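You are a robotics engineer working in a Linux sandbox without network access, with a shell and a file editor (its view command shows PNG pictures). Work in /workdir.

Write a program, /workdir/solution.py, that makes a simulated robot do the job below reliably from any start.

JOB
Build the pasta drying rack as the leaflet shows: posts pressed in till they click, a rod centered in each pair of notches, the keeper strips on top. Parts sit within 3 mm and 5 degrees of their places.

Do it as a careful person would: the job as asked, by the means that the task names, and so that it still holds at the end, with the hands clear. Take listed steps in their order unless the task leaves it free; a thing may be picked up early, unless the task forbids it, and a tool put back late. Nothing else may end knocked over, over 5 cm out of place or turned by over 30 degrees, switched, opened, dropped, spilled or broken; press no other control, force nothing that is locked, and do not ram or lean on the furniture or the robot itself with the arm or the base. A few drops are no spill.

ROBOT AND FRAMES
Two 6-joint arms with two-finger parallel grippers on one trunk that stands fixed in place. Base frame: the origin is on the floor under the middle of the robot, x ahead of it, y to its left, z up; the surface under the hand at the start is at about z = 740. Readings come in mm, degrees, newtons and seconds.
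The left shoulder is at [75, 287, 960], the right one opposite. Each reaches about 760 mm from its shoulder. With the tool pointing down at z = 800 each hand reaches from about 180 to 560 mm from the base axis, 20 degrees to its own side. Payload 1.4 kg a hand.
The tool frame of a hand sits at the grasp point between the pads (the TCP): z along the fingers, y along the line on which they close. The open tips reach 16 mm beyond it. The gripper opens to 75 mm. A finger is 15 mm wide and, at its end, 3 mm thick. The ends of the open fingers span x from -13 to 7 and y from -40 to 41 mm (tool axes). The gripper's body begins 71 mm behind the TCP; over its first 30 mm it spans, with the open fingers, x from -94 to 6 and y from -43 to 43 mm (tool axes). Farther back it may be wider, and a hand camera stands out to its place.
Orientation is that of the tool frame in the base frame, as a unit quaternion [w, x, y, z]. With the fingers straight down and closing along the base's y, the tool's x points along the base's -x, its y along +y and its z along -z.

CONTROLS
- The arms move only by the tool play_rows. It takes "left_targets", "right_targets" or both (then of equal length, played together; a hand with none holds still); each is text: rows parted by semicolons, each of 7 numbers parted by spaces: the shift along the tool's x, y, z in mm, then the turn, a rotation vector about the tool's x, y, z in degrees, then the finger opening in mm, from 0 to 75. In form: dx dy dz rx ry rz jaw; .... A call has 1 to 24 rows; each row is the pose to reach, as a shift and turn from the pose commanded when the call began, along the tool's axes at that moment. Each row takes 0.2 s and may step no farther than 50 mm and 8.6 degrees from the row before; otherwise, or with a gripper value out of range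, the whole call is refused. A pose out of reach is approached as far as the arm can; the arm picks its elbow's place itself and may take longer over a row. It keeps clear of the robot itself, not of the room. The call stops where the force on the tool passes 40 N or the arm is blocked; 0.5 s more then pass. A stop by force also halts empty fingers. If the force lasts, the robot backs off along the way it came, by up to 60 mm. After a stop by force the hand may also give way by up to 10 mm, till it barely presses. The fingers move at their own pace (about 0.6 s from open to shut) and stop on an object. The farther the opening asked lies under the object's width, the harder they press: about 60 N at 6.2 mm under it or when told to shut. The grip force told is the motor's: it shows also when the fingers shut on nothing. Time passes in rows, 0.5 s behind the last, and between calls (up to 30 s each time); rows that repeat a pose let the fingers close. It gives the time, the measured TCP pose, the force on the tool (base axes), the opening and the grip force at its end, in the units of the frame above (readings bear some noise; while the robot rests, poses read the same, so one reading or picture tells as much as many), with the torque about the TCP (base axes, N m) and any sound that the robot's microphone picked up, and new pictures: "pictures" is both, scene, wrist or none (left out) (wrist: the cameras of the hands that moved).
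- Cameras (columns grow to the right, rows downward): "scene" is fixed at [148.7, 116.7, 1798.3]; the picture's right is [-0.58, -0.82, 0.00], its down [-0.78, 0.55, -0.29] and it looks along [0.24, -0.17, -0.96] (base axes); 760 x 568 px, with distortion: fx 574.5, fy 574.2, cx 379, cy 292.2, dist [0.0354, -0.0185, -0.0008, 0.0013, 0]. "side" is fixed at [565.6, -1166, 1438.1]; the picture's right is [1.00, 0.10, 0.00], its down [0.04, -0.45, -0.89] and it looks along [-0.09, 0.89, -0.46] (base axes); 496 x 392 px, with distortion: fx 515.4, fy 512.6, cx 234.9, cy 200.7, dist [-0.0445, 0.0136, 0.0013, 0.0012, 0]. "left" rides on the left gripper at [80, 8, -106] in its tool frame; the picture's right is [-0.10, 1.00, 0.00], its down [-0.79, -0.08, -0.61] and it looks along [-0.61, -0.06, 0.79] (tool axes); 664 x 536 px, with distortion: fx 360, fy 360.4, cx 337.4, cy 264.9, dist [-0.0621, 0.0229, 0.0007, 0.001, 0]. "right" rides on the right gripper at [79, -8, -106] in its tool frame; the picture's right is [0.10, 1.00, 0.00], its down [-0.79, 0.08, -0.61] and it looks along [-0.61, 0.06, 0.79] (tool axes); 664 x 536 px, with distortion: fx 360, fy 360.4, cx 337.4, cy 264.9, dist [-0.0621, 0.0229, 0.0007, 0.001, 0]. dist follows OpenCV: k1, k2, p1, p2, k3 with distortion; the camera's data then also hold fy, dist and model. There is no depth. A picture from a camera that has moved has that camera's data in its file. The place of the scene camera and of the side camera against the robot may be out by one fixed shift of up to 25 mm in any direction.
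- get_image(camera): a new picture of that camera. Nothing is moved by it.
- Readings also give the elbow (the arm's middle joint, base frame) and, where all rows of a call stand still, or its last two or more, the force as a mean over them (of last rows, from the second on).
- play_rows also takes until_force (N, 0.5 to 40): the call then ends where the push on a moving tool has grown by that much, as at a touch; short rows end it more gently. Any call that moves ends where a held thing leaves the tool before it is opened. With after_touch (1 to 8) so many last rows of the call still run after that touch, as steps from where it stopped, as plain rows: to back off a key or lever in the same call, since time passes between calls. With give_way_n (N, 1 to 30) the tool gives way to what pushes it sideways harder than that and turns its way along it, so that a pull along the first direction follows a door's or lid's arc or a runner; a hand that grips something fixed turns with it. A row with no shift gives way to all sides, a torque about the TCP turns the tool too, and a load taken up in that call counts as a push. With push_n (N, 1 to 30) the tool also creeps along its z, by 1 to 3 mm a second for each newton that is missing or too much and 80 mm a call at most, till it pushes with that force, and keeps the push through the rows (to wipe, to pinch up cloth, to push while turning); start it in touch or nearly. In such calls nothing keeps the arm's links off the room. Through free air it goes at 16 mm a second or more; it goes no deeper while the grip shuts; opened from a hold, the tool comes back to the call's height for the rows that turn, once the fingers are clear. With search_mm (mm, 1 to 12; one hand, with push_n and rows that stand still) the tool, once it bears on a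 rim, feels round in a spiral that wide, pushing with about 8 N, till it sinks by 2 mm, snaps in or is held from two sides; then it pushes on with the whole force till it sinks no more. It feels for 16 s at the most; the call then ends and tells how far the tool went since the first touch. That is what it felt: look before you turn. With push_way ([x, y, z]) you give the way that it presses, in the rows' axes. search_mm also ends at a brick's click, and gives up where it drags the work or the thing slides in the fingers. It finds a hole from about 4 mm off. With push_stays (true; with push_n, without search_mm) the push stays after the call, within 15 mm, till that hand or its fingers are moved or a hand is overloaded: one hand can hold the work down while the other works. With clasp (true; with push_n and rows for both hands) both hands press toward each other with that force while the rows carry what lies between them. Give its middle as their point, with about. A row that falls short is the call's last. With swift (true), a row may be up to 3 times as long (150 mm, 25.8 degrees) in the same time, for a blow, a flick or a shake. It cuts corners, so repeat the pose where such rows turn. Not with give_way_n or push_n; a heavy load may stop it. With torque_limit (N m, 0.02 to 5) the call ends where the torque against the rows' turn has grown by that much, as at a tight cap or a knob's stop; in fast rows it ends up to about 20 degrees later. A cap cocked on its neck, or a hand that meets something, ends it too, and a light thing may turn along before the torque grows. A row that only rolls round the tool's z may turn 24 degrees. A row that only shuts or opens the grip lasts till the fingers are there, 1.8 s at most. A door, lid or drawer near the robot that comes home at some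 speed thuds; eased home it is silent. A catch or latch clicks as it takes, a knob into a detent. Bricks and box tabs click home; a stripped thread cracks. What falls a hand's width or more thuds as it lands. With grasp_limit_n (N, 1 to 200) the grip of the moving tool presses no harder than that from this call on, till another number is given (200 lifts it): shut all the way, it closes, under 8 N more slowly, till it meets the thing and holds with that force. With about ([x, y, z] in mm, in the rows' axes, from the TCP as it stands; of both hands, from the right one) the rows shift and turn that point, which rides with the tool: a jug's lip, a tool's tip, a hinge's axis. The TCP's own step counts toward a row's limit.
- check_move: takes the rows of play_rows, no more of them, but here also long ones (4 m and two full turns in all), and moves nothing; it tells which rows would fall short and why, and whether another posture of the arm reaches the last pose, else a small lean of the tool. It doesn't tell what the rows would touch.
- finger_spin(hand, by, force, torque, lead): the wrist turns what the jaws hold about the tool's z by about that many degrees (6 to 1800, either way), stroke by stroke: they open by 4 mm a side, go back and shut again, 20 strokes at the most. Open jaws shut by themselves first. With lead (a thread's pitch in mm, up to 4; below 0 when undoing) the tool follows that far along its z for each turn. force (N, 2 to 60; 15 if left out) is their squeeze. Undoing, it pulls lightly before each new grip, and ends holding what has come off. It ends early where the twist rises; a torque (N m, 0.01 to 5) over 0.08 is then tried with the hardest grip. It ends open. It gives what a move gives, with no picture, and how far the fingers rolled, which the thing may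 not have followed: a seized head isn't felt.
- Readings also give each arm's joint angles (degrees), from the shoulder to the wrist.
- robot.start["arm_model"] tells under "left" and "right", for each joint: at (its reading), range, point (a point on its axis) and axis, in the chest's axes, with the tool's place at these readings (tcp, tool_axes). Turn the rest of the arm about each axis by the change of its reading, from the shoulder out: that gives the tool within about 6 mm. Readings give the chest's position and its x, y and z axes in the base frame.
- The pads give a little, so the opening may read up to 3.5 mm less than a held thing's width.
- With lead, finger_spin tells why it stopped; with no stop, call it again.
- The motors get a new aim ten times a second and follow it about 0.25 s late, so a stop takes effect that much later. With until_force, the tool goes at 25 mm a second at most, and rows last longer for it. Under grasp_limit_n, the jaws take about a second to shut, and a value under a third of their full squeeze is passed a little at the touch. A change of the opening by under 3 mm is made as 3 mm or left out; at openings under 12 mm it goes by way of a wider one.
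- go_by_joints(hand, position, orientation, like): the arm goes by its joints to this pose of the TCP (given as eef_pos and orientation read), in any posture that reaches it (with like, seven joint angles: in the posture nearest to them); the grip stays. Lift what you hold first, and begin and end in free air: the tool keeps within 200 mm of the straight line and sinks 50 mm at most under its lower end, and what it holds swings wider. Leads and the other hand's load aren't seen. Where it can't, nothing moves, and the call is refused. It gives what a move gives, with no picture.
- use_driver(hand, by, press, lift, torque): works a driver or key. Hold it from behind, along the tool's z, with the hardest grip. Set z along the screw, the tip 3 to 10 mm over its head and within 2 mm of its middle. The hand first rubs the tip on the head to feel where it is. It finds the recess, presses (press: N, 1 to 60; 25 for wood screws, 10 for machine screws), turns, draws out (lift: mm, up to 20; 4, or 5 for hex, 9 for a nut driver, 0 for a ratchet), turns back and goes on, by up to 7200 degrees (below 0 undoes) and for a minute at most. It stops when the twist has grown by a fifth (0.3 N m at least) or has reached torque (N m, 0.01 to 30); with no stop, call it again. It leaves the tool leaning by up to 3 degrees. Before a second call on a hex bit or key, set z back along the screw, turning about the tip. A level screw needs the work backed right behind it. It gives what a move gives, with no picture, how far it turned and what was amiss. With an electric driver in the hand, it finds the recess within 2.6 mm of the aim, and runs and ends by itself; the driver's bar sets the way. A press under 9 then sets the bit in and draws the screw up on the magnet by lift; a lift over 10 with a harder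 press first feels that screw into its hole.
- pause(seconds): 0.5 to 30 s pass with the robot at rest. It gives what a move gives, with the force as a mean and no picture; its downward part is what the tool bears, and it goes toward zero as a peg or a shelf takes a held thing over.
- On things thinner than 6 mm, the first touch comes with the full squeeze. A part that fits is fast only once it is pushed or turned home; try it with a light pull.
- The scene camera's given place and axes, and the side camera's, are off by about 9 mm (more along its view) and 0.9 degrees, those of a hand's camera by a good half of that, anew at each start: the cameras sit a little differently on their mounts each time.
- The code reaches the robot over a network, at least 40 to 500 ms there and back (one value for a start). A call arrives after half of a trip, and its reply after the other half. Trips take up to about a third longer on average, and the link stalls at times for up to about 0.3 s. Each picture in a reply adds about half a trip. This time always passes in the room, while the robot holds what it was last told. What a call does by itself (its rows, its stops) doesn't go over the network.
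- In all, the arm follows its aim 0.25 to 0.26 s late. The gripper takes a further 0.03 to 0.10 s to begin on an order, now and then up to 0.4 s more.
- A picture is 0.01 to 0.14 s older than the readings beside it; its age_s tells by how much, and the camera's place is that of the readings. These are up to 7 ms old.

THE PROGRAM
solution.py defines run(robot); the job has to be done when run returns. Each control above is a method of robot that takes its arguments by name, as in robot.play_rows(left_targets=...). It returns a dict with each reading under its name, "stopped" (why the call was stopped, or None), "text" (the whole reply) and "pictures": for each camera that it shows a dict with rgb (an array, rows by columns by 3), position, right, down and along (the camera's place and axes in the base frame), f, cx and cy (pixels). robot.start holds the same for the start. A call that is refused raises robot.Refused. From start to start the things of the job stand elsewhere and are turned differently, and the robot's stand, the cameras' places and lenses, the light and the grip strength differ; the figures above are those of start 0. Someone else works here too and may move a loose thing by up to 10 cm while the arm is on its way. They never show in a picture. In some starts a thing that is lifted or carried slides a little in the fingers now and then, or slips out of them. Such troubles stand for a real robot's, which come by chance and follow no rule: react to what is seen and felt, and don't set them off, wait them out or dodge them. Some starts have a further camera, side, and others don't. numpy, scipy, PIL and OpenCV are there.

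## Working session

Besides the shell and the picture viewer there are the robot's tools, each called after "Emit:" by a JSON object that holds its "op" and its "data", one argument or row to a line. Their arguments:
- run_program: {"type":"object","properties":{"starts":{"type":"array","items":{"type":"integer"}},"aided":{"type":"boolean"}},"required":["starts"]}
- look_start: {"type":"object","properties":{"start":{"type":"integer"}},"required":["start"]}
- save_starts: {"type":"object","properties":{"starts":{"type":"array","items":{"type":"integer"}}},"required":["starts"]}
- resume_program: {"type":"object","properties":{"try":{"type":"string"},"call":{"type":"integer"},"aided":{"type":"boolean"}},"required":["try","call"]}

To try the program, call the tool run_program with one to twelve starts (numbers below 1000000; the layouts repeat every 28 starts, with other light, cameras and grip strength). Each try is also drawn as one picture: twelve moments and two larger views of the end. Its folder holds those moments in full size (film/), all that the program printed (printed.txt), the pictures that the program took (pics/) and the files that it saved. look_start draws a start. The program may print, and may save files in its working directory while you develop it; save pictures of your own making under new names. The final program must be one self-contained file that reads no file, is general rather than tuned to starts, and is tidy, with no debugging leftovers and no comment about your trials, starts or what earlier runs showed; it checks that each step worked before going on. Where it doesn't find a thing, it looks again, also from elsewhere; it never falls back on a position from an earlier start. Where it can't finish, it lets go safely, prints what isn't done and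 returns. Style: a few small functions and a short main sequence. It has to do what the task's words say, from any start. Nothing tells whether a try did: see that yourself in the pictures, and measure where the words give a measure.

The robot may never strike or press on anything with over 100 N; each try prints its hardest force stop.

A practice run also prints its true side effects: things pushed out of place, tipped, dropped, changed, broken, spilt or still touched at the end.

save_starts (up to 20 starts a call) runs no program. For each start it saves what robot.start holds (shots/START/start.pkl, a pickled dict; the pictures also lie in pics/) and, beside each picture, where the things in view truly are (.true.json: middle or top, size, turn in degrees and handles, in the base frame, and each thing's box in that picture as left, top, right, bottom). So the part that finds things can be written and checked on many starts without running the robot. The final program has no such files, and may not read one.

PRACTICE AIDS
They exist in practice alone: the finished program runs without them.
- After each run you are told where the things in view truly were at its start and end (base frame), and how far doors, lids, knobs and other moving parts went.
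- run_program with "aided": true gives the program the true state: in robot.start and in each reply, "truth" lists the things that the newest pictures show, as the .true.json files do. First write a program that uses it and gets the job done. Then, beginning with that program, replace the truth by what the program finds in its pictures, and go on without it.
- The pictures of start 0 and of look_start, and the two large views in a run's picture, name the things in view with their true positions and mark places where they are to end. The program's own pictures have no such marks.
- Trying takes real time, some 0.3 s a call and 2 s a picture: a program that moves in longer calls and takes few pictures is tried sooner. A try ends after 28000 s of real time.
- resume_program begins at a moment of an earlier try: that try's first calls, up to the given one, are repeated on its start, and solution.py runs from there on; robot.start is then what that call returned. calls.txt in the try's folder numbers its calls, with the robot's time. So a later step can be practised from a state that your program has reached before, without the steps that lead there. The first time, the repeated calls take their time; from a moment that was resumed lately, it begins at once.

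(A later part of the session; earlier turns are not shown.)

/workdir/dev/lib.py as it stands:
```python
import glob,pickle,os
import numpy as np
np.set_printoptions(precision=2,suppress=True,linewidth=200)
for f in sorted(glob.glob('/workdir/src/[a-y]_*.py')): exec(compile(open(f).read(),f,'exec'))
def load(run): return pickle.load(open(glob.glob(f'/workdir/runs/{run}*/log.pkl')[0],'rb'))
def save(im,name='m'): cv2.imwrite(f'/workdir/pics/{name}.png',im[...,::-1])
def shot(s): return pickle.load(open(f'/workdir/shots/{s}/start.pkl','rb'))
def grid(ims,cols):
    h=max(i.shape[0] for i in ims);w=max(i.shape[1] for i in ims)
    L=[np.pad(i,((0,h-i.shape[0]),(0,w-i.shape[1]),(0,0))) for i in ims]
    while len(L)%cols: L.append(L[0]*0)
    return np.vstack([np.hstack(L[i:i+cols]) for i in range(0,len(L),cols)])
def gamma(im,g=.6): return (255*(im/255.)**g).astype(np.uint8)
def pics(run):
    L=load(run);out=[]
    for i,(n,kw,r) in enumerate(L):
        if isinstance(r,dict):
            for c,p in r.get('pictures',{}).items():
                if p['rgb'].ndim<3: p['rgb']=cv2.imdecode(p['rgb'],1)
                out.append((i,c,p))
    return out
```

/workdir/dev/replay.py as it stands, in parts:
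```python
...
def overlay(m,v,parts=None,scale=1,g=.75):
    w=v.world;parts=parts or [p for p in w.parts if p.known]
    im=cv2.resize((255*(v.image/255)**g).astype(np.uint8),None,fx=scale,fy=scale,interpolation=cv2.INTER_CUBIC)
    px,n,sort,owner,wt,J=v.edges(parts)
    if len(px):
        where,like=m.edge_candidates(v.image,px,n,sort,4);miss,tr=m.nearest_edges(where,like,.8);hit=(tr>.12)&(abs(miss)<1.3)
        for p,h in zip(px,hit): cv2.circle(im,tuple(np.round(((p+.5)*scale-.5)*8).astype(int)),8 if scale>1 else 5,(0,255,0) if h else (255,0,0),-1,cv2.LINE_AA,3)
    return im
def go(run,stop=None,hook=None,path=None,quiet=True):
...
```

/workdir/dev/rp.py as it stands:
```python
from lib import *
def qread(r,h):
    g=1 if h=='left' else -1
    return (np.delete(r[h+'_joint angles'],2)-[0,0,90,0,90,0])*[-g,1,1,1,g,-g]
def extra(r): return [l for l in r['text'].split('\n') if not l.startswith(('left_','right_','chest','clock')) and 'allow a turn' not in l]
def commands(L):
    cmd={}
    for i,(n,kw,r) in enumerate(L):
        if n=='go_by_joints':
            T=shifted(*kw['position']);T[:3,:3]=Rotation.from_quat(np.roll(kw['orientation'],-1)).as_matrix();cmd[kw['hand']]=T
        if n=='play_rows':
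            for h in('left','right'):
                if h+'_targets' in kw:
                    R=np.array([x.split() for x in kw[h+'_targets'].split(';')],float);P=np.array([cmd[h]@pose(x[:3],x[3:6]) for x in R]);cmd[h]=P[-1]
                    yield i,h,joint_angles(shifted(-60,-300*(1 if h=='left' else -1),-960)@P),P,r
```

View /workdir/pics/m.png

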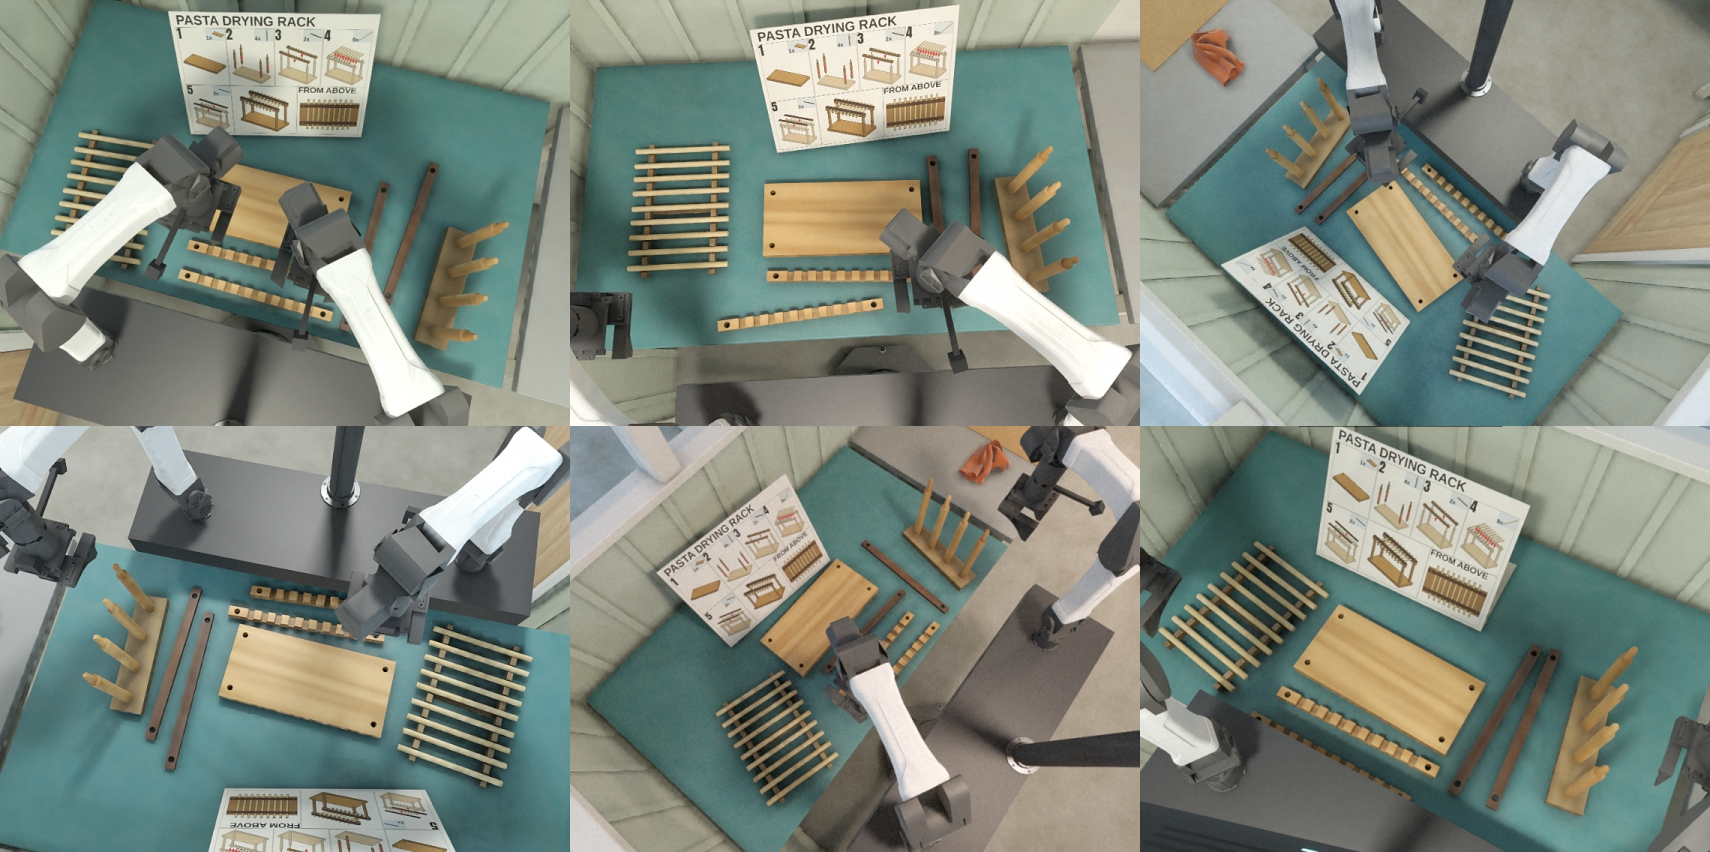

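```bash
cd /workdir/dev; export OMP_NUM_THREADS=1 OPENBLAS_NUM_THREADS=1; cat > calls.py <<'E'
from rp import *
import sys
L=load(sys.argv[1]);a,b=map(float,sys.argv[2:4]);t=0
for i,(n,kw,r) in enumerate(L):
    if isinstance(r,dict): t=r.get('clock',t)
    if a<=t<=b:
        if isinstance(r,str): print(i,n,'REFUSED',r[:200]);continue
        if n=='get_image': print(i,'img',kw['camera'],end='; ');continue
        if n!='play_rows': print(i,t,n,extra(r))
        for h in('left','right'):
            if h+'_targets' in kw: print(i,t,h,kw[h+'_targets'].count(';')+1,r[h+'_eef_pos'],r[h+'_gripper_width'],r[h+'_contact_force'],[e for e in extra(r) if 'so far' not in e] or '')
E
cat > show.py <<'E'
"""show.py run i j k ... : overlays of the fits for the pictures of these calls"""
from lib import *
import replay,sys
want=[int(a) for a in sys.argv[2:]];ims={}
def hook(m,v,i,t):
    for k in want:
        if np.array_equal(v.picture['rgb'][::50,::50],P[k]):
            im=replay.overlay(m,v);im=cv2.resize(im,(664,536),interpolation=cv2.INTER_AREA);cv2.putText(im,str(k),(5,25),0,.8,(255,255,0),2);ims[k]=im
P={i:p['rgb'][::50,::50] for i,c,p in pics(sys.argv[1]) if i in want}
replay.go(sys.argv[1],max(want)+4,hook)
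for i,c,p in pics(sys.argv[1]):
    if i in want and i not in ims: ims[i]=cv2.resize(gamma(p['rgb'],.75),(664,536))
im=grid([ims[k] for k in want],3 if len(want)>4 else 2);save(im)
E
python calls.py 013_start7 501 560
```

```text
304 501.4 left 7 [439.6, 142.2, 1007.7] 36.5 [-3.5, -0.6, -1.7] 
305 img right; 306 img left; 307 img scene; 308 504.5 right 6 [329.3, -9.8, 1091.7] 74.8 [4.1, 0.8, 2.4] 
309 510.1 left 24 [455.8, 389.9, 840.8] 36.5 [5.1, 1.7, -1.4] 
310 511.5 left 4 [404.3, 396.6, 807.5] 36.5 [3.4, 0.7, -1.5] 
311 img left; 312 img scene; 313 513.9 left 5 [414.8, 395.7, 795.9] 36.5 [-4.1, -0.4, 1.1] 
314 515.1 left 3 [421.7, 394.9, 789.5] 36.5 [-4.1, -0.1, 1.7] 
315 516.8 left 5 [432.4, 394.9, 776.0] 36.5 [-3.3, -0.4, 2.0] 
316 517.8 left 1 [432.8, 394.9, 776.1] 21.5 [-3.8, 0.2, 2.2] 
317 519.7 left 7 [432.7, 393.9, 818.9] 21.5 [0.1, 1.5, -4.1] 
318 526.0 left 24 [369.3, 202.3, 1035.5] 21.5 [-4.1, 2.3, -3.8] 
319 529.1 left 13 [310.0, 134.4, 1026.3] 21.5 [-4.9, 5.3, -6.0] 
320 img right; 321 img left; 322 img scene; 323 532.2 left 6 [308.7, 134.1, 1024.8] 21.5 [1.8, 6.4, 1.6] 
324 534.0 left 6 [311.4, 128.9, 1019.1] 21.5 [2.2, 6.2, 4.8] 
325 535.6 left 5 [312.6, 126.3, 1015.9] 21.5 [-1.4, 6.3, 3.8] 
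326 538.8 left 13 [313.9, 124.8, 978.4] 21.5 [0.0, 9.1, 10.2] 
327 img right; 328 img left; 329 img scene; 330 543.0 left 8 [315.8, 122.3, 1034.6] 21.5 [-3.3, 0.5, -4.4] 
331 img right; 332 img left; 333 img scene; 334 546.8 left 3 [316.7, 108.4, 1030.0] 21.5 [-3.2, 3.4, -2.5] 
335 547.9 left 3 [322.1, 109.0, 1025.8] 21.5 [3.5, -1.6, 1.6] 
336 549.1 left 3 [320.5, 110.3, 1018.7] 21.5 [3.4, -1.9, 1.5] 
337 552.3 left 13 [324.1, 104.1, 979.9] 21.5 [3.6, -2.7, 2.1] 
338 554.5 left 8 [323.5, 104.0, 1035.4] 21.5 [-5.0, 0.1, -4.0] 
339 img right; 340 img left; 341 img scene; 342 558.8 left 5 [318.3, 115.4, 1030.4] 21.5 [-3.8, 0.8, -2.1] 
343 560.0 left 3 [318.6, 115.5, 1024.2] 21.5 [4.4, -1.0, 1.1] 
```

```bash
cd /workdir/dev; export OMP_NUM_THREADS=1 OPENBLAS_NUM_THREADS=1; python show.py 013_start7 320 321 322 327 328 329; grep -v -e '^   ' ../runs/013_start7/printed.txt | cut -c1-170 | grep -A40 'fill rail .* 62' | tail -26
```

```text
  confirm rail ('right', 'left', 'scene') [[136, 0], [68, 63], [16, 16]]
  over [-0.15  1.   45.62] [0.15 0.06 0.06] [11.71 -0.03  4.7 ]
  down [ 5.84 -6.1  11.  ] [-2.27  2.52 -0.43] [3.9 1.3 3.4]
  confirm rail ('right', 'left', 'scene') [[77, 76], [97, 92], [14, 14]]
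  over [-1.13 -2.37 45.84] [0.06 0.57 0.09] [12.09  0.03  6.38]
  down [ 4.81 -8.12  4.55] [-1.36  2.01 -0.42] [-2.8  1.9 -0.2]
  confirm rail ('right', 'left', 'scene') [[99, 0], [83, 19], [28, 8]]
  confirm rail ('right', 'left', 'scene') [[116, 0], [108, 47], [30, 6]]
  confirm rail ('right', 'left', 'scene') [[80, 0], [128, 110], [19, 15]]
  confirm rail ('right', 'left', 'scene') [[78, 0], [124, 122], [18, 17]]
  over [-1.09 -0.77 46.38] [0.27 0.09 0.09] [11.66  0.01  9.32]
  down [ 0.93 -3.81  6.88] [-0.99  1.48 -0.15] [ 1.9 -1.4  2.3]
  confirm rail ('right', 'left', 'scene') [[142, 0], [133, 48], [14, 5]]
  confirm rail ('right', 'left', 'scene') [[139, 0], [143, 125], [14, 12]]
trouble: out of the left arm's reach
aside rail left 0.3 [422.35 411.85 775.05] 2.5
trouble: out of the left arm's reach
aside rail left 0.3 [422.35 411.85 775.05] 2.5
trouble: out of the left arm's reach
aside rail left 0.3 [422.35 411.85 775.05] 2.5
trouble: out of the left arm's reach
aside rail left 0.3 [422.35 411.85 775.05] 2.5
trouble: out of the left arm's reach
calls 371 real 948 cpu 76
Traceback (most recent call last):
```

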